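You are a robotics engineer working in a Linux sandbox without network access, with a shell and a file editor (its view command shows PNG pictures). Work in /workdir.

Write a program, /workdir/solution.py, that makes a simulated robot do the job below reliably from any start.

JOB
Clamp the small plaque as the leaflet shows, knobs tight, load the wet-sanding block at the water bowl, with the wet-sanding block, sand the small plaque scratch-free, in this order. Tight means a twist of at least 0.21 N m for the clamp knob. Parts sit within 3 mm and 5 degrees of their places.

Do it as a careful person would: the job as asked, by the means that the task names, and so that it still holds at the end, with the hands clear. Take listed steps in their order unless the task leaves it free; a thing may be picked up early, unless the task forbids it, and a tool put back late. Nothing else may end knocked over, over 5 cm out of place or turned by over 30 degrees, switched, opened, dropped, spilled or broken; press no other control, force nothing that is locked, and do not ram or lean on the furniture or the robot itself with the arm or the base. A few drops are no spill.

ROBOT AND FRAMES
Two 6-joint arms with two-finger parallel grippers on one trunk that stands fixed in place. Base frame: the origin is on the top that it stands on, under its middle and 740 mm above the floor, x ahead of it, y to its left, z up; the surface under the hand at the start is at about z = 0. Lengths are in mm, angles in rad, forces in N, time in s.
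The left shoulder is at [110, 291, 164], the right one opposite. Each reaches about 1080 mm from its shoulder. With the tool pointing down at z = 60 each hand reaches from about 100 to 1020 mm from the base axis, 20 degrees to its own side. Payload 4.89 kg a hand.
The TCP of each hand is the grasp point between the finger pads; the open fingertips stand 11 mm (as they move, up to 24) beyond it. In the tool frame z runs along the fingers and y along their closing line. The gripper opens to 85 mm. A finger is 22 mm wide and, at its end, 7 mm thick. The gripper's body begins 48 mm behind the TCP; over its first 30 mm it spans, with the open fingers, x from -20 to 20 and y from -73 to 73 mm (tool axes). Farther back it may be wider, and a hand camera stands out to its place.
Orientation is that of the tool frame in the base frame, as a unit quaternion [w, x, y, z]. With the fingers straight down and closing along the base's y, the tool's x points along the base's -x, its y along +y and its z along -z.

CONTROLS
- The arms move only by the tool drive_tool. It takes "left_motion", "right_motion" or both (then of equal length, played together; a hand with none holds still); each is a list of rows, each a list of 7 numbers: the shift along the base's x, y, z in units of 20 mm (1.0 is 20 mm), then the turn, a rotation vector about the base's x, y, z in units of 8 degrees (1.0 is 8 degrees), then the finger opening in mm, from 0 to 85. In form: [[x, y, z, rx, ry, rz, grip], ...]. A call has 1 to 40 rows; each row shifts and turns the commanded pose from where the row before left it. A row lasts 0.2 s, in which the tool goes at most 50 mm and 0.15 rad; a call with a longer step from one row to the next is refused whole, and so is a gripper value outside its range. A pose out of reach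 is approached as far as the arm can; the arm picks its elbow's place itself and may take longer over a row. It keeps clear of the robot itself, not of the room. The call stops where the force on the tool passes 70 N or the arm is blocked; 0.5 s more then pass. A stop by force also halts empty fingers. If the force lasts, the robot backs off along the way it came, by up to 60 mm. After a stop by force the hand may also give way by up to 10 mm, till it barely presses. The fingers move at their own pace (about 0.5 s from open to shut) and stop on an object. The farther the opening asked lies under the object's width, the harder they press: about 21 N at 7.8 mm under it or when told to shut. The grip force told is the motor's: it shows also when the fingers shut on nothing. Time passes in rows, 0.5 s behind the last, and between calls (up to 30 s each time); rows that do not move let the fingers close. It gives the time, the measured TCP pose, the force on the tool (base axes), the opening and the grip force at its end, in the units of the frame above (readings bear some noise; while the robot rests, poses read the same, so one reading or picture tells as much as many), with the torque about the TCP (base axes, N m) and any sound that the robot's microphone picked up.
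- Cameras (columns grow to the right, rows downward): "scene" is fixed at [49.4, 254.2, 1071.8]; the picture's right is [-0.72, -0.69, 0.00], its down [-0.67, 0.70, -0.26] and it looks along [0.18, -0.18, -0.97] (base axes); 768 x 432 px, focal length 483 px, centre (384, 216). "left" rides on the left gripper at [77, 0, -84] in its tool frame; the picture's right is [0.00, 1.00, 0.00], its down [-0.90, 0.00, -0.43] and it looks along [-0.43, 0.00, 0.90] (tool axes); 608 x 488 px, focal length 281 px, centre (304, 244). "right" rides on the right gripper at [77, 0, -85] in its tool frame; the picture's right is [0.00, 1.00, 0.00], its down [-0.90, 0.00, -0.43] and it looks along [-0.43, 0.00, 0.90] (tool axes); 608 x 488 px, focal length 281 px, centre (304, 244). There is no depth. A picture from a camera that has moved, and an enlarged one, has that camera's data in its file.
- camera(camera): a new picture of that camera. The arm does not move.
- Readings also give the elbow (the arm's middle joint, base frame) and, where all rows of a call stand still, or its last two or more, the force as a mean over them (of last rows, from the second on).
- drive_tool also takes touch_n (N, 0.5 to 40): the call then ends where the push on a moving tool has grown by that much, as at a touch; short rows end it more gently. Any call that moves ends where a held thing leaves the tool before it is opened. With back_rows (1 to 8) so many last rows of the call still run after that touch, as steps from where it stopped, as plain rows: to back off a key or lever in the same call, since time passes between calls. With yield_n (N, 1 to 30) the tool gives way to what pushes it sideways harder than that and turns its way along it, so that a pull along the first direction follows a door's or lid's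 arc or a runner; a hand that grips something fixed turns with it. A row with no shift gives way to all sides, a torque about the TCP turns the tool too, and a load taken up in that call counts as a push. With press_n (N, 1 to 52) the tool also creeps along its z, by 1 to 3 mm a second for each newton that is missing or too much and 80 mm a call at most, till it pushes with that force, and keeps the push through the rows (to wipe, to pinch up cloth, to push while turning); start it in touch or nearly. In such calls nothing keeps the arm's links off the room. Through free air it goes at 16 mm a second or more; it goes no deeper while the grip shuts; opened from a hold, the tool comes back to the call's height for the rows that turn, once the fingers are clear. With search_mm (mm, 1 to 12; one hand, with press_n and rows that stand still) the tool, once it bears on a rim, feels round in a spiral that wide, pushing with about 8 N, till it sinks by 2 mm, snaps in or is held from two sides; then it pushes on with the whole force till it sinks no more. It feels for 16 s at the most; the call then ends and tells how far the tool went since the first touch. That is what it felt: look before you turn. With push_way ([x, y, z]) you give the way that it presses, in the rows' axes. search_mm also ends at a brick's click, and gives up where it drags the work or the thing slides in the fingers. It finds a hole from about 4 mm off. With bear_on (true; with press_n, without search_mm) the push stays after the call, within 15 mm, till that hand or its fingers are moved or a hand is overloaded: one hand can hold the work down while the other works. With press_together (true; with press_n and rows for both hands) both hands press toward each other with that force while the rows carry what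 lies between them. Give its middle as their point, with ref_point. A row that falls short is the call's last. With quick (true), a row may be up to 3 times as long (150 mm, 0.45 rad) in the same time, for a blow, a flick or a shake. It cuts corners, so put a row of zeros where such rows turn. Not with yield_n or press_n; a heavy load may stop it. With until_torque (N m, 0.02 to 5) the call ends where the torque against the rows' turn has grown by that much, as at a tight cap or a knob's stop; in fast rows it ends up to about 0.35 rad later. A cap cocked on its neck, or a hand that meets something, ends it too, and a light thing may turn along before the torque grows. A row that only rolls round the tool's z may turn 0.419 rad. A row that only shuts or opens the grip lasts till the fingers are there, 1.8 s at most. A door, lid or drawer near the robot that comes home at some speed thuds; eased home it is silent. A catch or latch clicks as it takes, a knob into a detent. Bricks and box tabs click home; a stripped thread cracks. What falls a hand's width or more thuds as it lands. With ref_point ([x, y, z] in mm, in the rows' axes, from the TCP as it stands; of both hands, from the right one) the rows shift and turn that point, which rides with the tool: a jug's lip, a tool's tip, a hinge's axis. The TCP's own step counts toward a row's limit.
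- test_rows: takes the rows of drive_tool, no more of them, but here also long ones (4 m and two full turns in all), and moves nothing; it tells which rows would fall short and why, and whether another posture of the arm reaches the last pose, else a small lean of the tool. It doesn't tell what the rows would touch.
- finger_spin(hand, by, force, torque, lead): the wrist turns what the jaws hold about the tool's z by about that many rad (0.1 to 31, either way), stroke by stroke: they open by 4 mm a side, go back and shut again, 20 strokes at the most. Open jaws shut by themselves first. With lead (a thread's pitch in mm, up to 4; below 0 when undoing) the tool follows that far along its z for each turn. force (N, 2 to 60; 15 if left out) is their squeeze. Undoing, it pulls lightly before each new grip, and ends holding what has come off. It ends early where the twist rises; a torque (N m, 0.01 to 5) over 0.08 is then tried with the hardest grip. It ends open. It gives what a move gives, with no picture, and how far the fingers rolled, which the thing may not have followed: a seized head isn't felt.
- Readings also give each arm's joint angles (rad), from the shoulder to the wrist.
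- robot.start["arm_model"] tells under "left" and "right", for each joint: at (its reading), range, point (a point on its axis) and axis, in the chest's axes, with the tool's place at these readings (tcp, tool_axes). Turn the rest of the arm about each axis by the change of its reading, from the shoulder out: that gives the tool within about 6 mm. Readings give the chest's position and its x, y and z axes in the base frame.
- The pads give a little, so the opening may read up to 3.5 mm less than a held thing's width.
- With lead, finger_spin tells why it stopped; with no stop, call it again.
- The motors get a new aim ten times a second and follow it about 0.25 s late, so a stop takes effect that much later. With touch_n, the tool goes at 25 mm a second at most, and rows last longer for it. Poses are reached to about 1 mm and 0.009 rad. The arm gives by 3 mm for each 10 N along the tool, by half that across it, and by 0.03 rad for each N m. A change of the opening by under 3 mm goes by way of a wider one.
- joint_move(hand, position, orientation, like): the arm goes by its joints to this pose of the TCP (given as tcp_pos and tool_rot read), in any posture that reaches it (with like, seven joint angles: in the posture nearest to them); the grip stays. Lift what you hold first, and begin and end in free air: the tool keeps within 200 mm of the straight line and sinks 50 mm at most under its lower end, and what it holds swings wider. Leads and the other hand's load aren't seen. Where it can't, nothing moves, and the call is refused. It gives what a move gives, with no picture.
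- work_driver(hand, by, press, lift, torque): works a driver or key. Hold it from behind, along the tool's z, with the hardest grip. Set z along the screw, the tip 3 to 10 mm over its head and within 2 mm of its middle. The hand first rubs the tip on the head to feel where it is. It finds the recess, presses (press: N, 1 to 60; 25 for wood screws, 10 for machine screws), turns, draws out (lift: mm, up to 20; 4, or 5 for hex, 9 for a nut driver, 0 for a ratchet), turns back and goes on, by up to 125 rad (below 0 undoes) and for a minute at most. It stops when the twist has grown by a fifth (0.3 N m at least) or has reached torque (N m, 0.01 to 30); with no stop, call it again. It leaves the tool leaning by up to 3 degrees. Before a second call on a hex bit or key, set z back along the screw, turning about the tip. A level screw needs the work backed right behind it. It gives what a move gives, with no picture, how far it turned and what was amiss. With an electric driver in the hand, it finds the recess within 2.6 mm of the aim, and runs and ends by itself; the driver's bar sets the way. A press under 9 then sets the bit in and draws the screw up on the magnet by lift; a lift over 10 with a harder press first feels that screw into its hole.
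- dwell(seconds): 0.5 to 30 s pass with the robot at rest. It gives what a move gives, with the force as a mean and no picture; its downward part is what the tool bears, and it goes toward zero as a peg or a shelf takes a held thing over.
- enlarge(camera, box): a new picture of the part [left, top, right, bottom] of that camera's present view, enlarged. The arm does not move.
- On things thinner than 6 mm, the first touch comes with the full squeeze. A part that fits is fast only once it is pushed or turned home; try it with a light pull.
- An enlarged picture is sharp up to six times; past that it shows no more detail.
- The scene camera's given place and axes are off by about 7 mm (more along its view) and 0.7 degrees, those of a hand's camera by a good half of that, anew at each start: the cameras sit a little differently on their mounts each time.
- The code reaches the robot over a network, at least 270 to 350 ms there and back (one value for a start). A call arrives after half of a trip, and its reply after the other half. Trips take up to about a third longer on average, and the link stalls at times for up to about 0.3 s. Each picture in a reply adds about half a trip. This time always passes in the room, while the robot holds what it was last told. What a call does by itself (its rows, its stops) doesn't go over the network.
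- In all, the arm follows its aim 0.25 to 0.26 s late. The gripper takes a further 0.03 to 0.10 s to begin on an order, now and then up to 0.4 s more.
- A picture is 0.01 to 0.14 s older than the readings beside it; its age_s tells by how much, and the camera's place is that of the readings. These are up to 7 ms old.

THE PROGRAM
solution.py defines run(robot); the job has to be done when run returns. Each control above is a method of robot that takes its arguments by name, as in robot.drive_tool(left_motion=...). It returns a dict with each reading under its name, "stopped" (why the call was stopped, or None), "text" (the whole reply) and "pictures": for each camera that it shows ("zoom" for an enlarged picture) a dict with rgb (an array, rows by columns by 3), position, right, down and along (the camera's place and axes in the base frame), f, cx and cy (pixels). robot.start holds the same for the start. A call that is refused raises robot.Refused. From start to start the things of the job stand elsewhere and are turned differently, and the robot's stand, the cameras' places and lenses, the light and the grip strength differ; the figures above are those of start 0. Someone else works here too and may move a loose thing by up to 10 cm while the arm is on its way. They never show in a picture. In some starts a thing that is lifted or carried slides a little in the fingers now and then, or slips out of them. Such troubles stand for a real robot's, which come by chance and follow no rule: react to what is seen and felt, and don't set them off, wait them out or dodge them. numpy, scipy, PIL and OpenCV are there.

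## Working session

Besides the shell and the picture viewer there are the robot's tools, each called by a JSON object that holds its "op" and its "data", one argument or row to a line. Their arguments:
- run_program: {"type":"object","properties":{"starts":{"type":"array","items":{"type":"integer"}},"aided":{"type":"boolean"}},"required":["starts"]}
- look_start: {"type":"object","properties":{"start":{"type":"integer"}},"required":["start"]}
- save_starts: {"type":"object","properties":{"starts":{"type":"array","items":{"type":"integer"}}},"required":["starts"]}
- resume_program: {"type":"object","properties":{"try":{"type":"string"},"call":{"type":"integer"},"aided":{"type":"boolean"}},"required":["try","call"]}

Start 0 reads:
t: 0.0
left_tcp_pos: [390.2, 403.5, 272.7]
left_tool_rot: [0.0, 0.0, 1.0, 0.0]
left_wrist_force: [0.1, -0.2, -0.2]
left_moment: [0.02, 0.01, -0.04]
left_width: 85.2
left_finger_force: 0.0
left_joint angles: [-0.367, -0.461, 0.0, 2.108, 1.648, 1.571, -0.367]
left_elbow: [-115.4, 347.1, 543.7]
right_tcp_pos: [560.6, 18.9, 303.4]
right_tool_rot: [0.0, 0.0, 1.0, 0.0]
right_wrist_force: [-0.1, -0.2, 0.4]
right_moment: [-0.02, -0.03, -0.01]
right_width: 85.2
right_finger_force: 0.0
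right_joint angles: [0.517, 0.387, 0.0, 1.215, 1.602, 1.571, 0.517]
right_elbow: [197.0, -333.0, 558.8]
chest position: [-0.1, -0.0, 164.0]
chest axes: [[1.0, 0.0, 0.0], [0.0, 1.0, 0.0], [0.0, 0.0, 1.0]]
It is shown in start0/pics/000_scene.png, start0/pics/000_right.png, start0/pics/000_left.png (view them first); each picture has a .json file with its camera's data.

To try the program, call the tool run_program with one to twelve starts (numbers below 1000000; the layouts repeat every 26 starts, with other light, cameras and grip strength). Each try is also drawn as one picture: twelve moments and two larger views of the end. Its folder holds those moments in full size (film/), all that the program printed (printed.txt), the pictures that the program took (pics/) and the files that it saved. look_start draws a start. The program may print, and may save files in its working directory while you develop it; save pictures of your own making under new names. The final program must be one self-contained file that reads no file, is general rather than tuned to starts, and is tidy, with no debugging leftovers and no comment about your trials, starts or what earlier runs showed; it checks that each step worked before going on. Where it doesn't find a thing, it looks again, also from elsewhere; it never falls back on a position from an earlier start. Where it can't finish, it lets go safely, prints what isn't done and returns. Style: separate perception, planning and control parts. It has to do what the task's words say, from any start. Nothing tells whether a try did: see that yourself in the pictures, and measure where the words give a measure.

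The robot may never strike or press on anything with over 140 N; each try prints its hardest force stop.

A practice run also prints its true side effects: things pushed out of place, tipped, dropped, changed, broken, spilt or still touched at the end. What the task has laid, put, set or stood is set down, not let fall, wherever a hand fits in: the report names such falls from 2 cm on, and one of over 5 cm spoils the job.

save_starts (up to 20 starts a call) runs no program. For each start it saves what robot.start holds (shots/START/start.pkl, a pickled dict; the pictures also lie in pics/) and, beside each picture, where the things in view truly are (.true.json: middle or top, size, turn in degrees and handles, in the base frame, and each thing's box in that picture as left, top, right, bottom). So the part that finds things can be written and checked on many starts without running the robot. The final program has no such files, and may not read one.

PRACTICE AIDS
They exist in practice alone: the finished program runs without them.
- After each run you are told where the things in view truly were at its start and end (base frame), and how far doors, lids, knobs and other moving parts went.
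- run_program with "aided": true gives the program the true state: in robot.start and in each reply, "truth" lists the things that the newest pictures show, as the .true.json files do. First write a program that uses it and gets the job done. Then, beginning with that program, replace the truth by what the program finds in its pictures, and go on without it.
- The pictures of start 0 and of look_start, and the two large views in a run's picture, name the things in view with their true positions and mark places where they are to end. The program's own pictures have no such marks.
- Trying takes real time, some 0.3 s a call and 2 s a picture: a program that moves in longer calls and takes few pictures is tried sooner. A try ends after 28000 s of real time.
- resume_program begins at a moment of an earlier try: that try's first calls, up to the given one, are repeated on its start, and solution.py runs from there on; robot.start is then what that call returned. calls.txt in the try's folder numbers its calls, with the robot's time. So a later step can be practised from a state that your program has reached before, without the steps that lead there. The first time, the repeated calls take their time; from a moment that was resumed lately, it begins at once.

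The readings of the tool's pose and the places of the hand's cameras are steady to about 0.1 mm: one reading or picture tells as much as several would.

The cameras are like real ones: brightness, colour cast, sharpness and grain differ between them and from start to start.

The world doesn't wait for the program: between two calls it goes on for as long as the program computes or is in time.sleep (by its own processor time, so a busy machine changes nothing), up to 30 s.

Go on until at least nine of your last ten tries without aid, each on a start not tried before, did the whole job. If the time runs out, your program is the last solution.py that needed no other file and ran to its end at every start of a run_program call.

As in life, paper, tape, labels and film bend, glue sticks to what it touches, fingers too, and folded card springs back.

```bash
cd /workdir; ls -laR . | head -50; cat start0/pics/*.json
```

```text
.:
total 16
drwxr-xr-x  4 agent agent 4096 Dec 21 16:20 .
drwxr-xr-x 22 root  root  4096 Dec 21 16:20 ..
drwxr-xr-x  2 agent agent 4096 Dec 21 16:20 pics
drwxr-xr-x  3 agent agent 4096 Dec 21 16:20 start0

./pics:
total 8
drwxr-xr-x 2 agent agent 4096 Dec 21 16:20 .
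drwxr-xr-x 4 agent agent 4096 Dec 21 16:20 ..

./start0:
total 12
drwxr-xr-x 3 agent agent 4096 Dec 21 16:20 .
drwxr-xr-x 4 agent agent 4096 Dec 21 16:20 ..
drwxr-xr-x 2 agent agent 4096 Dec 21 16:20 pics

./start0/pics:
total 1188
drwxr-xr-x 2 agent agent   4096 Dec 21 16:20 .
drwxr-xr-x 3 agent agent   4096 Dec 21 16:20 ..
-rw-r--r-- 1 agent agent    193 Jan  1  1970 000_left.json
-rw-r--r-- 1 agent agent 342814 Jan  1  1970 000_left.png
-rw-r--r-- 1 agent agent    191 Jan  1  1970 000_right.json
-rw-r--r-- 1 agent agent 367117 Jan  1  1970 000_right.png
-rw-r--r-- 1 agent agent    193 Jan  1  1970 000_scene.json
-rw-r--r-- 1 agent agent 482423 Jan  1  1970 000_scene.png
{"position": [313.3, 403.5, 357.6], "right": [-0.0007, 1.0, -0.0012], "down": [0.9023, 0.0013, 0.4313], "along": [0.4313, -0.0008, -0.9023], "f": 281.2, "cx": 304.0, "cy": 244.0, "age_s": 0.04}{"position": [485.0, 18.8, 387.5], "right": [-0.0002, 1.0, -0.0012], "down": [0.9023, 0.0006, 0.431], "along": [0.431, -0.0011, -0.9023], "f": 281.2, "cx": 304.0, "cy": 244.0, "age_s": 0.041}{"position": [49.4, 254.2, 1071.8], "right": [-0.723, -0.6908, 0.0], "down": [-0.6678, 0.699, -0.2558], "along": [0.1767, -0.185, -0.9667], "f": 483.3, "cx": 384.0, "cy": 216.0, "age_s": 0.022}
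```

View /workdir/start0/pics/000_scene.png

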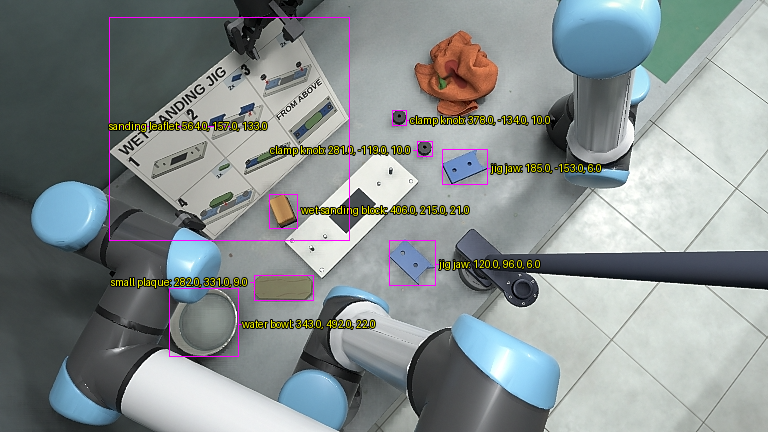

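View /workdir/start0/pics/000_right.png

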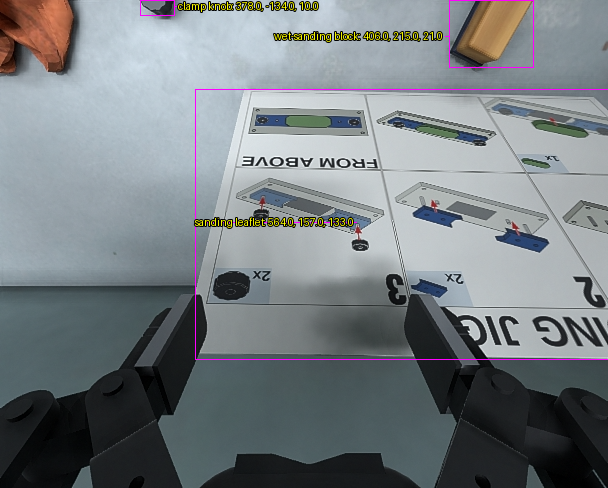

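View /workdir/start0/pics/000_left.png

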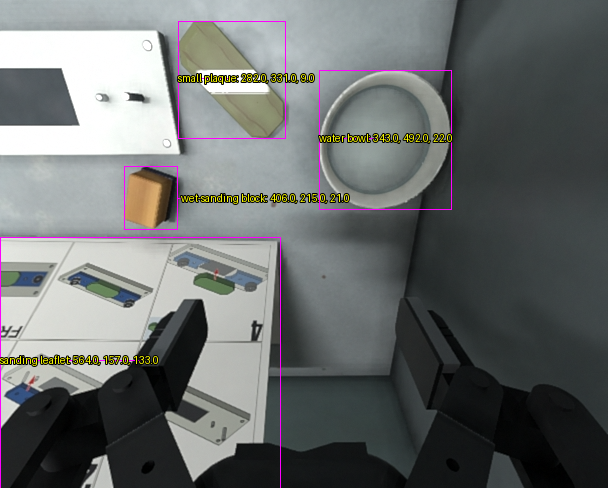

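{"op": "save_starts", "data": {
  "starts": [0,1,2,3,4,5,6,7,8,9,10,11,12]
}}

```text
shots/0: start.pkl, pics/000_scene.true.json, pics/000_right.true.json, pics/000_left.true.json
shots/1: start.pkl, pics/000_scene.true.json, pics/000_right.true.json, pics/000_left.true.json
shots/2: start.pkl, pics/000_scene.true.json, pics/000_right.true.json, pics/000_left.true.json
shots/3: start.pkl, pics/000_scene.true.json, pics/000_right.true.json, pics/000_left.true.json
shots/4: start.pkl, pics/000_scene.true.json, pics/000_right.true.json, pics/000_left.true.json
shots/5: start.pkl, pics/000_scene.true.json, pics/000_right.true.json, pics/000_left.true.json
shots/6: start.pkl, pics/000_scene.true.json, pics/000_right.true.json, pics/000_left.true.json
shots/7: start.pkl, pics/000_scene.true.json, pics/000_right.true.json, pics/000_left.true.json
shots/8: start.pkl, pics/000_scene.true.json, pics/000_right.true.json, pics/000_left.true.json
shots/9: start.pkl, pics/000_scene.true.json, pics/000_right.true.json, pics/000_left.true.json
shots/10: start.pkl, pics/000_scene.true.json, pics/000_right.true.json, pics/000_left.true.json
shots/11: start.pkl, pics/000_scene.true.json, pics/000_right.true.json, pics/000_left.true.json
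shots/12: start.pkl, pics/000_scene.true.json, pics/000_right.true.json, pics/000_left.true.json
```

```bash
cd /workdir; nproc; free -g; python3 -c "import numpy,scipy,cv2,PIL,sys;print(sys.version,numpy.__version__,scipy.__version__,cv2.__version__,PIL.__version__)"; pip list 2>/dev/null
```

```text
2
               total        used        free      shared  buff/cache   available
Mem:               3           0           3           0           0           3
Swap:              0           0           0
3.13.15 (main, Aug  5 2026, 12:25:43) [GCC 15.3.0] 2.3.5 1.16.1 4.12.0 12.3.0
```

```bash
cd /workdir; ls -R shots/0; cat shots/0/pics/000_scene.true.json; python3 -c "
import pickle
d=pickle.load(open('shots/0/start.pkl','rb'))
for k,v in d.items():
    if k=='pictures':
        for c,p in v.items(): print(c,{a:(b if a!='rgb' else b.shape) for a,b in p.items()})
    else: print(k,repr(v))
"
```

```text
shots/0:
pics
start.pkl

shots/0/pics:
000_left.json
000_left.png
000_left.true.json
000_right.json
000_right.png
000_right.true.json
000_scene.json
000_scene.png
000_scene.true.json
{"time_s": 0.0, "things": [{"name": "small plaque", "centre": [282.0, 331.0, 9.0], "size": [124.0, 52.0, 18.0], "yaw": 44.0, "tilt": 0, "foot_top_z": [0.0, 18.0], "box": [254, 275, 313, 300]}, {"name": "jig jaw", "centre": [185.0, -153.0, 6.0], "size": [91.0, 52.0, 12.0], "yaw": 68.0, "tilt": 0, "foot_top_z": [0.0, 12.0], "box": [442, 149, 487, 184]}, {"name": "jig jaw", "centre": [120.0, 96.0, 6.0], "size": [91.0, 52.0, 12.0], "yaw": 0.0, "tilt": 0, "foot_top_z": [0.0, 12.0], "box": [389, 240, 435, 285]}, {"name": "clamp knob", "centre": [281.0, -119.0, 10.0], "size": [32.0, 32.0, 20.0], "yaw": 140.0, "tilt": 0, "foot_top_z": [0.0, 20.0], "box": [417, 141, 432, 156]}, {"name": "clamp knob",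 "centre": [378.0, -134.0, 10.0], "size": [32.0, 32.0, 20.0], "yaw": 137.0, "tilt": 0, "foot_top_z": [0.0, 20.0], "box": [392, 110, 406, 125]}, {"name": "wet-sanding block", "centre": [406.0, 215.0, 21.0], "size": [62.0, 40.0, 42.0], "yaw": 159.0, "tilt": 0, "foot_top_z": [0.0, 42.0], "box": [269, 194, 297, 228]}, {"name": "water bowl", "centre": [343.0, 492.0, 22.0], "size": [140.0, 136.0, 45.0], "yaw": -76.0, "tilt": 0, "foot_top_z": [0.0, 45.0], "box": [169, 288, 238, 356]}, {"name": "sanding leaflet", "centre": [564.0, 157.0, 133.0], "size": [420.0, 193.0, 265.0], "yaw": -91.0, "tilt": 0, "foot_top_z": [0.0, 265.0], "box": [109, 17, 349, 240]}]}stopped None
text 't: 0.0\nleft_tcp_pos: [390.2, 403.5, 272.7]\nleft_tool_rot: [0.0, 0.0, 1.0, 0.0]\nleft_wrist_force: [0.1, -0.2, -0.2]\nleft_moment: [0.02, 0.01, -0.04]\nleft_width: 85.2\nleft_finger_force: 0.0\nleft_joint angles: [-0.367, -0.461, 0.0, 2.108, 1.648, 1.571, -0.367]\nleft_elbow: [-115.4, 347.1, 543.7]\nright_tcp_pos: [560.6, 18.9, 303.4]\nright_tool_rot: [0.0, 0.0, 1.0, 0.0]\nright_wrist_force: [-0.1, -0.2, 0.4]\nright_moment: [-0.02, -0.03, -0.01]\nright_width: 85.2\nright_finger_force: 0.0\nright_joint angles: [0.517, 0.387, 0.0, 1.215, 1.602, 1.571, 0.517]\nright_elbow: [197.0, -333.0, 558.8]\nchest position: [-0.1, -0.0, 164.0]\nchest axes: [[1.0, 0.0, 0.0], [0.0, 1.0, 0.0], [0.0, 0.0, 1.0]]'
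t 0.0
left_tcp_pos [390.2, 403.5, 272.7]
left_tool_rot [0.0, 0.0, 1.0, 0.0]
left_wrist_force [0.1, -0.2, -0.2]
left_moment [0.02, 0.01, -0.04]
left_width 85.2
left_finger_force 0.0
left_joint angles [-0.367, -0.461, 0.0, 2.108, 1.648, 1.571, -0.367]
left_elbow [-115.4, 347.1, 543.7]
right_tcp_pos [560.6, 18.9, 303.4]
right_tool_rot [0.0, 0.0, 1.0, 0.0]
right_wrist_force [-0.1, -0.2, 0.4]
right_moment [-0.02, -0.03, -0.01]
right_width 85.2
right_finger_force 0.0
right_joint angles [0.517, 0.387, 0.0, 1.215, 1.602, 1.571, 0.517]
right_elbow [197.0, -333.0, 558.8]
chest position [-0.1, -0.0, 164.0]
chest axes [[1.0, 0.0, 0.0], [0.0, 1.0, 0.0], [0.0, 0.0, 1.0]]
scene {'position': array([  49.4,  254.2, 1071.8]), 'right': array([-0.723 , -0.6908,  0.    ]), 'down': array([-0.6678,  0.699 , -0.2558]), 'along': array([ 0.1767, -0.185 , -0.9667]), 'f': 483.3, 'cx': 384.0, 'cy': 216.0, 'age_s': 0.022, 'rgb': (432, 768, 3)}
right {'position': array([485. ,  18.8, 387.5]), 'right': array([-2.0e-04,  1.0e+00, -1.2e-03]), 'down': array([9.023e-01, 6.000e-04, 4.310e-01]), 'along': array([ 0.431 , -0.0011, -0.9023]), 'f': 281.2, 'cx': 304.0, 'cy': 244.0, 'age_s': 0.041, 'rgb': (488, 608, 3)}
left {'position': array([313.3, 403.5, 357.6]), 'right': array([-7.0e-04,  1.0e+00, -1.2e-03]), 'down': array([0.9023, 0.0013, 0.4313]), 'along': array([ 4.313e-01, -8.000e-04, -9.023e-01]), 'f': 281.2, 'cx': 304.0, 'cy': 244.0, 'age_s': 0.04, 'rgb': (488, 608, 3)}
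arm_model {'left': {'at': [-0.36739, -0.46042, 0.0, 2.10818, 1.64777, 1.5708, -0.36739], 'range': [[-2.96706, 2.96706], [-1.65806, 1.95477], [0.0, 0.0], [0.03491, 2.86234], [-1.15192, 4.76475], [-2.96706, 2.96706], [-3.05433, 3.05433]], 'point': [[60.0, 420.0, 0.0], [109.6, 291.2, 0.0], [109.6, 291.2, 0.0], [-113.8, 345.6, 380.8], [251.0, 486.0, 350.6], [296.6, 367.5, 350.6], [390.0, 403.4, 250.6]], 'axis': [[0.0, 0.0, -1.0], [-0.3592, 0.9333, 0.0], [0.0, 0.0, 0.0], [-0.3592, 0.9333, 0.0], [0.3592, -0.9333, 0.0], [0.9333, 0.3592, 0.0001], [-0.0001, 0.0, 1.0]], 'slides': [False, False, False, False, False, False, False], 'tcp': [390.0, 403.4, 108.6], 'tool_axes': [[-1.0, 0.0, -0.0001], [0.0, 1.0, 0.0], [0.0001, 0.0, -1.0]]}, 'right': {'at': [0.51697, 0.38711, 0.0, 1.21475, 1.60169, 1.5708, 0.51732], 'range': [[-2.96706, 2.96706], [-1.65806, 1.95477], [0.0, 0.0], [0.03491, 2.86234], [-1.15192, 4.76475], [-2.96706, 2.96706], [-3.05433, 3.05433]], 'point': [[60.0, -420.0, 0.0], [-8.2, -300.0, 0.0], [-8.2, -300.0, 0.0], [196.0, -334.6, 393.6], [536.6, -141.0, 381.4], [473.8, -30.6, 381.4], [560.8, 18.8, 281.4]], 'axis': [[0.0, 0.0, 1.0], [-0.4942, 0.8693, 0.0], [0.0, 0.0, 0.0], [-0.4942, 0.8693, 0.0], [0.4942, -0.8693, 0.0], [-0.8693, -0.4942, 0.0001], [-0.0001, 0.0, -1.0]], 'slides': [False, False, False, False, False, False, False], 'tcp': [560.7, 18.8, 139.4], 'tool_axes': [[-1.0, 0.0003, 0.0001], [0.0003, 1.0, 0.0], [-0.0001, 0.0, -1.0]]}}
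```

{"op": "save_starts", "data": {
  "starts": [13,14,15,16,17,18,19,20,21,22,23,24,25]
}}

```text
shots/13: start.pkl, pics/000_scene.true.json, pics/000_right.true.json, pics/000_left.true.json
shots/14: start.pkl, pics/000_scene.true.json, pics/000_right.true.json, pics/000_left.true.json
shots/15: start.pkl, pics/000_scene.true.json, pics/000_right.true.json, pics/000_left.true.json
shots/16: start.pkl, pics/000_scene.true.json, pics/000_right.true.json, pics/000_left.true.json
shots/17: start.pkl, pics/000_scene.true.json, pics/000_right.true.json, pics/000_left.true.json
shots/18: start.pkl, pics/000_scene.true.json, pics/000_right.true.json, pics/000_left.true.json
shots/19: start.pkl, pics/000_scene.true.json, pics/000_right.true.json, pics/000_left.true.json
shots/20: start.pkl, pics/000_scene.true.json, pics/000_right.true.json, pics/000_left.true.json
shots/21: start.pkl, pics/000_scene.true.json, pics/000_right.true.json, pics/000_left.true.json
shots/22: start.pkl, pics/000_scene.true.json, pics/000_right.true.json, pics/000_left.true.json
shots/23: start.pkl, pics/000_scene.true.json, pics/000_right.true.json, pics/000_left.true.json
shots/24: start.pkl, pics/000_scene.true.json, pics/000_right.true.json, pics/000_left.true.json
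shots/25: start.pkl, pics/000_scene.true.json, pics/000_right.true.json, pics/000_left.true.json
```

```bash
cd /workdir; mkdir -p v; python3 -c "
import pickle,json,cv2,numpy as np
ims=[]
for s in range(26):
    d=pickle.load(open(f'shots/{s}/start.pkl','rb'))
    im=d['pictures']['scene']['rgb'][:,:,::-1].copy()
    cv2.putText(im,str(s),(10,30),0,1,(0,0,255),2)
    ims.append(im)
    print(s,'L',d['left_tcp_pos'],d['left_tool_rot'],'R',d['right_tcp_pos'],d['right_tool_rot'],'cam',d['pictures']['scene']['position'],d['pictures']['scene']['f'], d['chest position'])
    for t in json.load(open(f'shots/{s}/pics/000_scene.true.json'))['things']:
        print('    ',t['name'],t['centre'],t['size'],t['yaw'])
while len(ims)%6: ims.append(ims[0]*0)
for k in range(0,len(ims),6):
    cv2.imwrite(f'v/m{k//6}.png',np.vstack([np.hstack(ims[k+2*i:k+2*i+2]) for i in range(3)]))
"
```

```text
0 L [390.2, 403.5, 272.7] [0.0, 0.0, 1.0, 0.0] R [560.6, 18.9, 303.4] [0.0, 0.0, 1.0, 0.0] cam [  49.4  254.2 1071.8] 483.3 [-0.1, -0.0, 164.0]
     small plaque [282.0, 331.0, 9.0] [124.0, 52.0, 18.0] 44.0
     jig jaw [185.0, -153.0, 6.0] [91.0, 52.0, 12.0] 68.0
     jig jaw [120.0, 96.0, 6.0] [91.0, 52.0, 12.0] 0.0
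     clamp knob [281.0, -119.0, 10.0] [32.0, 32.0, 20.0] 140.0
     clamp knob [378.0, -134.0, 10.0] [32.0, 32.0, 20.0] 137.0
     wet-sanding block [406.0, 215.0, 21.0] [62.0, 40.0, 42.0] 159.0
     water bowl [343.0, 492.0, 22.0] [140.0, 136.0, 45.0] -76.0
     sanding leaflet [564.0, 157.0, 133.0] [420.0, 193.0, 265.0] -91.0
1 L [288.7, 377.2, 359.5] [0.001, 0.0, 1.0, 0.001] R [474.2, -20.9, 359.4] [0.0, 0.0, 1.0, 0.0] cam [-108.   128.5 1373.2] 593.5 [0.0, -0.1, 163.9]
     small plaque [282.0, 322.0, 9.0] [124.0, 52.0, 18.0] 177.0
     jig jaw [143.0, -35.0, 6.0] [91.0, 52.0, 12.0] -47.0
     jig jaw [245.0, -113.0, 6.0] [91.0, 52.0, 12.0] -98.0
     clamp knob [410.0, 110.0, 10.0] [32.0, 32.0, 20.0] -168.0
     clamp knob [310.0, -119.0, 10.0] [32.0, 32.0, 20.0] 1.0
     wet-sanding block [408.0, 307.0, 21.0] [62.0, 40.0, 42.0] 93.0
     water bowl [275.0, 489.0, 22.0] [140.0, 136.0, 45.0] -150.0
     sanding leaflet [567.0, 117.0, 133.0] [420.0, 193.0, 265.0] -97.0
2 L [453.5, 330.6, 312.3] [0.0, 0.0, 1.0, 0.0] R [467.7, -81.2, 349.6] [0.0, 0.0, 1.0, 0.0] cam [ -45.4  131.8 1061.1] 454.5 [-0.0, 0.0, 164.1]
     small plaque [105.0, 203.0, 9.0] [124.0, 52.0, 18.0] 107.0
     jig jaw [64.0, -122.0, 6.0] [91.0, 52.0, 12.0] -179.0
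     jig jaw [256.0, -113.0, 6.0] [91.0, 52.0, 12.0] -32.0
     clamp knob [436.0, -57.0, 10.0] [32.0, 32.0, 20.0] -108.0
     clamp knob [357.0, -138.0, 10.0] [32.0, 32.0, 20.0] -31.0
     wet-sanding block [420.0, 205.0, 21.0] [62.0, 40.0, 42.0] -175.0
     water bowl [361.0, 399.0, 22.0] [140.0, 136.0, 45.0] -77.0
     sanding leaflet [576.0, 101.0, 133.0] [420.0, 193.0, 265.0] -90.0Traceback (most recent call last):
  File "<string>", line 11, in <module>
    print('    ',t['name'],t['centre'],t['size'],t['yaw'])
                                       ~^^^^^^^^
KeyError: 'size'
```

View /workdir/v/m0.png

```text
The path /workdir/v/m0.png does not exist. Please provide a valid path.
```

```bash
cd /workdir; mkdir -p v; python3 -c "
import pickle,json,cv2,numpy as np
ims=[]
for s in range(26):
    d=pickle.load(open(f'shots/{s}/start.pkl','rb'))
    im=d['pictures']['scene']['rgb'][:,:,::-1].copy()
    cv2.putText(im,str(s),(10,30),0,1,(0,0,255),2)
    ims.append(im)
    print(s,'L',d['left_tcp_pos'],'R',d['right_tcp_pos'],'cam',d['pictures']['scene']['position'],d['pictures']['scene']['f'])
    o=''
    for t in json.load(open(f'shots/{s}/pics/000_scene.true.json'))['things']:
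        if 'size' not in t: print(t); continue
        o+=' %s(%d,%d,%d)'%(t['name'].split()[-1],t['centre'][0],t['centre'][1],t['yaw'])
        if t['name'].split()[-1] in ('plaque',) : o+=str(t['size'])
    print('    ',o)
while len(ims)%6: ims.append(ims[0]*0)
for k in range(0,len(ims),6):
    cv2.imwrite(f'v/m{k//6}.png',np.vstack([np.hstack(ims[k+2*i:k+2*i+2]) for i in range(3)]))
"
```

```text
0 L [390.2, 403.5, 272.7] R [560.6, 18.9, 303.4] cam [  49.4  254.2 1071.8] 483.3
      plaque(282,331,44)[124.0, 52.0, 18.0] jaw(185,-153,68) jaw(120,96,0) knob(281,-119,140) knob(378,-134,137) block(406,215,159) bowl(343,492,-76) leaflet(564,157,-91)
1 L [288.7, 377.2, 359.5] R [474.2, -20.9, 359.4] cam [-108.   128.5 1373.2] 593.5
      plaque(282,322,177)[124.0, 52.0, 18.0] jaw(143,-35,-47) jaw(245,-113,-98) knob(410,110,-168) knob(310,-119,1) block(408,307,93) bowl(275,489,-150) leaflet(567,117,-97)
2 L [453.5, 330.6, 312.3] R [467.7, -81.2, 349.6] cam [ -45.4  131.8 1061.1] 454.5
{'name': 'orange t-shirt', 'centre': [353.0, -317.0, 31.0], 'corners': [[263.0, -337.0, 49.0], [429.0, -419.0, 2.0], [445.0, -263.0, 6.0], [291.0, -226.0, 7.0]], 'top_z': 111.0, 'box': [538, 136, 623, 210]}
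      plaque(105,203,107)[124.0, 52.0, 18.0] jaw(64,-122,-179) jaw(256,-113,-32) knob(436,-57,-108) knob(357,-138,-31) block(420,205,-175) bowl(361,399,-77) leaflet(576,101,-90)
3 L [440.6, 347.2, 318.9] R [553.5, -89.4, 348.5] cam [ -29.2  170.3 1040.7] 387.0
{'name': 'orange t-shirt', 'centre': [353.0, -317.0, 31.0], 'corners': [[263.0, -337.0, 49.0], [429.0, -419.0, 2.0], [445.0, -263.0, 6.0], [291.0, -226.0, 7.0]], 'top_z': 111.0, 'box': [516, 165, 585, 227]}
      plaque(370,310,1)[124.0, 52.0, 18.0] jaw(129,-10,173) jaw(214,-217,89) knob(410,22,139) knob(416,-74,-124) block(429,133,-161) bowl(352,446,80) leaflet(598,193,-86)
4 L [438.5, 350.3, 343.1] R [387.5, 27.5, 336.8] cam [  24.    70.4 1030.2] 475.6
      plaque(300,300,-15)[124.0, 52.0, 18.0] jaw(436,44,119) jaw(128,61,31) knob(321,-105,74) knob(415,-165,163) block(450,333,-42) bowl(290,453,59) leaflet(613,118,-89)
5 L [391.2, 402.3, 319.3] R [557.8, -61.3, 327.9] cam [-241.4 -212.8  858.2] 429.4
{'name': 'orange t-shirt', 'centre': [353.0, -317.0, 31.0], 'corners': [[263.0, -337.0, 49.0], [429.0, -419.0, 2.0], [445.0, -263.0, 6.0], [291.0, -226.0, 7.0]], 'top_z': 111.0, 'box': [516, 268, 623, 327]}
      plaque(244,320,-148)[124.0, 52.0, 18.0] jaw(108,-68,-177) jaw(426,20,101) knob(331,-96,-3) knob(358,-178,108) block(399,340,76) bowl(251,467,-85) leaflet(603,78,-96)
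6 L [420.0, 372.0, 270.4] R [466.4, -88.6, 347.6] cam [-114.5  132.5 1088.4] 494.8
{'name': 'orange t-shirt', 'centre': [353.0, -317.0, 31.0], 'corners': [[263.0, -337.0, 49.0], [429.0, -419.0, 2.0], [445.0, -263.0, 6.0], [291.0, -226.0, 7.0]], 'top_z': 111.0, 'box': [551, 144, 641, 220]}
      jaw(121,62,-165) jaw(278,-142,-102) knob(453,-4,129) knob(444,-191,-115) block(462,265,-52) bowl(409,433,61) leaflet(609,-4,-92)
7 L [142.5, 660.3, 296.0] R [474.9, 7.2, 283.0] cam [  41.3 -496.7  372.9] 581.6
{'name': 'orange t-shirt', 'centre': [353.0, -117.0, 31.0], 'corners': [[263.0, -137.0, 49.0], [429.0, -219.0, 2.0], [445.0, -63.0, 6.0], [291.0, -26.0, 7.0]], 'top_z': 111.0, 'box': [427, 343, 638, 432]}
      plaque(322,542,1)[124.0, 52.0, 18.0] jaw(147,82,-43) jaw(161,196,5) knob(413,286,67) knob(317,97,-178) block(295,650,93) bowl(142,655,-169) leaflet(601,333,-82)
8 L [445.3, 469.9, 322.7] R [387.8, -14.5, 363.4] cam [  63.5  -37.5 1049.7] 593.5
{'name': 'orange t-shirt', 'centre': [353.0, -267.0, 31.0], 'corners': [[263.0, -287.0, 49.0], [429.0, -369.0, 2.0], [445.0, -213.0, 6.0], [291.0, -176.0, 7.0]], 'top_z': 111.0, 'box': [541, 374, 675, 432]}
      plaque(212,335,33)[124.0, 52.0, 18.0] jaw(443,191,-166) jaw(383,-49,0) knob(417,23,-124) knob(439,-143,150) block(446,318,-75) bowl(240,491,-168) leaflet(622,144,-88)
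9 L [533.8, 332.5, 310.5] R [559.9, -34.2, 333.9] cam [-2.0000e-01 -5.9200e+01  1.0205e+03] 371.0
      plaque(316,320,-177)[124.0, 52.0, 18.0] jaw(138,-68,113) jaw(303,-128,-105) knob(425,-47,169) knob(378,-171,-111) block(434,191,104) bowl(311,459,13) leaflet(602,201,-94)
10 L [408.9, 546.3, 306.9] R [387.1, 35.2, 316.9] cam [   6.2 -236.1  844.7] 479.2
{'name': 'orange t-shirt', 'centre': [353.0, -217.0, 31.0], 'corners': [[263.0, -237.0, 49.0], [429.0, -319.0, 2.0], [445.0, -163.0, 6.0], [291.0, -126.0, 7.0]], 'top_z': 111.0, 'box': [559, 426, 608, 432]}
      plaque(355,409,-2)[124.0, 52.0, 18.0] jaw(164,208,86) jaw(69,123,120) knob(434,148,19) knob(359,-34,98) block(418,284,-156) bowl(253,550,88) leaflet(606,175,-92)
11 L [308.7, 779.7, 349.4] R [388.4, 9.7, 357.2] cam [-106.    51.5  844.5] 326.4
{'name': 'orange t-shirt', 'centre': [353.0, -17.0, 31.0], 'corners': [[263.0, -37.0, 49.0], [429.0, -119.0, 2.0], [445.0, 37.0, 6.0], [291.0, 74.0, 7.0]], 'top_z': 111.0, 'box': [481, 264, 575, 336]}
      plaque(280,655,-20)[124.0, 52.0, 18.0] jaw(289,148,-13) jaw(150,299,-21) knob(439,207,121) knob(524,194,148) block(396,652,65) bowl(102,666,170)
12 L [411.2, 381.7, 286.2] R [474.3, 14.9, 279.0] cam [  19.2 -130.7 1046.6] 349.0
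{'name': 'orange t-shirt', 'centre': [303.0, -317.0, 31.0], 'corners': [[213.0, -337.0, 49.0], [379.0, -419.0, 2.0], [395.0, -263.0, 6.0], [241.0, -226.0, 7.0]], 'top_z': 111.0, 'box': [465, 276, 548, 341]}
      plaque(202,337,-179)[124.0, 52.0, 18.0] jaw(121,-146,-57) jaw(322,-160,60) knob(376,126,-76) knob(385,-1,37) block(328,321,114) bowl(236,479,-132) leaflet(537,67,-90)
13 L [147.8, 663.6, 353.3] R [473.5, 32.9, 312.7] cam [-197.7 -221.9  750.8] 513.8
{'name': 'orange t-shirt', 'centre': [353.0, -117.0, 31.0], 'corners': [[263.0, -137.0, 49.0], [429.0, -219.0, 2.0], [445.0, -63.0, 6.0], [291.0, -26.0, 7.0]], 'top_z': 111.0, 'box': [566, 339, 729, 432]}
      plaque(311,537,-32)[124.0, 52.0, 18.0] jaw(145,88,-8) jaw(421,240,103) knob(393,121,146) knob(507,126,17) block(415,407,163) bowl(111,667,121)
14 L [410.3, 382.6, 277.7] R [474.3, 15.6, 283.6] cam [  18.5  -26.3 1050.3] 383.8
{'name': 'orange t-shirt', 'centre': [353.0, -317.0, 31.0], 'corners': [[263.0, -337.0, 49.0], [429.0, -419.0, 2.0], [445.0, -263.0, 6.0], [291.0, -226.0, 7.0]], 'top_z': 111.0, 'box': [499, 235, 586, 307]}
      plaque(185,272,29)[124.0, 52.0, 18.0] jaw(126,-43,-43) jaw(167,80,76) knob(419,21,-6) knob(470,-74,-1) block(426,123,69) bowl(350,459,-147) leaflet(596,181,-83)
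15 L [293.0, 373.7, 344.1] R [474.4, -23.5, 363.6] cam [   5.9 -127.5 1029. ] 299.5
      plaque(36,285,-178)[124.0, 52.0, 18.0] jaw(71,-121,-152) jaw(60,116,-150) knob(340,-111,65) knob(289,-173,-41) block(302,199,20) bowl(312,461,54) leaflet(507,33,-89)
16 L [414.6, 378.0, 359.5] R [552.2, -96.6, 305.1] cam [  30.6 -299.4  924.4] 358.8
{'name': 'orange t-shirt', 'centre': [354.0, -317.0, 31.0], 'corners': [[263.0, -336.0, 49.0], [429.0, -419.0, 2.0], [446.0, -263.0, 6.0], [291.0, -226.0, 7.0]], 'top_z': 111.0, 'box': [478, 320, 531, 376]}
      plaque(235,358,-173)[124.0, 52.0, 18.0] jaw(123,64,-30) knob(425,-26,-23) knob(418,-139,107) block(433,100,-61) bowl(333,495,-85) leaflet(610,215,-85)
17 L [302.3, 366.0, 336.6] R [474.8, -7.6, 340.0] cam [  89.  -130.9 1001.1] 376.8
      plaque(256,437,104)[124.0, 52.0, 18.0] jaw(135,124,139) jaw(121,-135,-29) knob(412,9,-131) knob(446,-73,-110) block(361,319,-174) bowl(433,473,179) leaflet(595,103,-87)
18 L [410.1, 383.3, 310.9] R [561.1, 14.7, 301.2] cam [   1.6  122.4 1043. ] 438.7
      plaque(110,234,58)[124.0, 52.0, 18.0] jaw(135,53,136) jaw(119,-69,-38) knob(256,-86,14) knob(386,-133,-38) block(384,292,-8) bowl(359,430,-142) leaflet(594,83,-93)
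19 L [513.6, 385.8, 334.8] R [552.1, -99.9, 326.7] cam [  82.5  107.2 1081. ] 368.4
{'name': 'orange t-shirt', 'centre': [353.0, -317.0, 31.0], 'corners': [[263.0, -337.0, 49.0], [429.0, -419.0, 2.0], [445.0, -263.0, 6.0], [291.0, -226.0, 7.0]], 'top_z': 111.0, 'box': [477, 149, 538, 209]}
      plaque(127,230,13)[124.0, 52.0, 18.0] jaw(178,-68,-110) jaw(141,51,-61) knob(420,3,13) knob(348,-129,86) block(417,118,25) bowl(365,445,-107) leaflet(599,163,-84)
20 L [443.1, 472.2, 270.9] R [386.3, 43.3, 326.7] cam [-186.   163.4 1325.4] 593.5
{'name': 'orange t-shirt', 'centre': [353.0, -217.0, 31.0], 'corners': [[263.0, -237.0, 49.0], [429.0, -319.0, 2.0], [445.0, -163.0, 6.0], [291.0, -126.0, 7.0]], 'top_z': 111.0, 'box': [533, 144, 623, 219]}
      plaque(250,414,3)[124.0, 52.0, 18.0] jaw(107,132,-45) jaw(121,7,104) knob(421,148,168) knob(401,9,1) block(407,222,91) bowl(456,537,-109) leaflet(584,205,-90)
21 L [467.3, 310.7, 366.6] R [547.9, -120.8, 309.3] cam [ -45.8   82.9 1086. ] 431.0
{'name': 'orange t-shirt', 'centre': [353.0, -317.0, 31.0], 'corners': [[263.0, -337.0, 49.0], [429.0, -419.0, 2.0], [445.0, -263.0, 6.0], [291.0, -226.0, 7.0]], 'top_z': 111.0, 'box': [522, 186, 606, 258]}
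      plaque(114,191,129)[124.0, 52.0, 18.0] jaw(324,-139,-108) jaw(115,-29,-57) knob(406,-73,-58) knob(401,-200,38) block(259,325,-23) bowl(333,477,-42) leaflet(604,122,-95)
22 L [436.5, 403.1, 354.0] R [555.4, -79.8, 351.6] cam [  -1.4 -132.3 1025.3] 529.0
{'name': 'orange t-shirt', 'centre': [353.0, -317.0, 31.0], 'corners': [[263.0, -337.0, 49.0], [429.0, -419.0, 2.0], [445.0, -263.0, 6.0], [291.0, -226.0, 7.0]], 'top_z': 111.0, 'box': [537, 376, 658, 432]}
      plaque(150,279,32)[124.0, 52.0, 18.0] jaw(167,55,-139) jaw(323,-145,-70) knob(493,-82,-176) knob(448,-185,-72) block(400,284,-66) bowl(338,419,79) leaflet(595,184,-87)
23 L [451.9, 332.4, 297.5] R [559.3, -46.9, 312.3] cam [ -52.4  166.1 1088. ] 402.5
{'name': 'orange t-shirt', 'centre': [353.0, -317.0, 31.0], 'corners': [[263.0, -337.0, 49.0], [429.0, -419.0, 2.0], [445.0, -263.0, 6.0], [291.0, -226.0, 7.0]], 'top_z': 111.0, 'box': [527, 156, 598, 217]}
      plaque(194,293,17)[124.0, 52.0, 18.0] jaw(102,-41,-80) jaw(227,-114,-59) knob(412,101,2) knob(453,-179,163) block(409,210,-100) bowl(297,447,-17) leaflet(594,109,-93)
24 L [309.0, 777.9, 299.6] R [388.2, 5.7, 377.7] cam [-120.9   61.8  842.9] 258.4
{'name': 'orange t-shirt', 'centre': [353.0, -17.0, 31.0], 'corners': [[263.0, -37.0, 49.0], [429.0, -119.0, 2.0], [445.0, 37.0, 6.0], [291.0, 74.0, 7.0]], 'top_z': 111.0, 'box': [493, 271, 573, 332]}
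      plaque(317,605,167)[124.0, 52.0, 18.0] jaw(125,218,-138) jaw(333,142,6) knob(383,319,172) knob(464,357,-64) block(473,680,-134) bowl(86,736,35)
25 L [141.9, 659.6, 342.8] R [467.2, 84.8, 323.6] cam [-804.  -716.7  979.2] 593.5
{'name': 'orange t-shirt', 'centre': [353.0, -117.0, 31.0], 'corners': [[263.0, -137.0, 49.0], [429.0, -219.0, 2.0], [445.0, -63.0, 6.0], [291.0, -26.0, 7.0]], 'top_z': 111.0, 'box': [523, 281, 618, 326]}
      plaque(318,568,-175)[124.0, 52.0, 18.0] jaw(132,2,14) jaw(154,267,-68) knob(437,128,-126) knob(346,76,50) block(393,464,-66) bowl(128,614,7) leaflet(586,274,-91)
```

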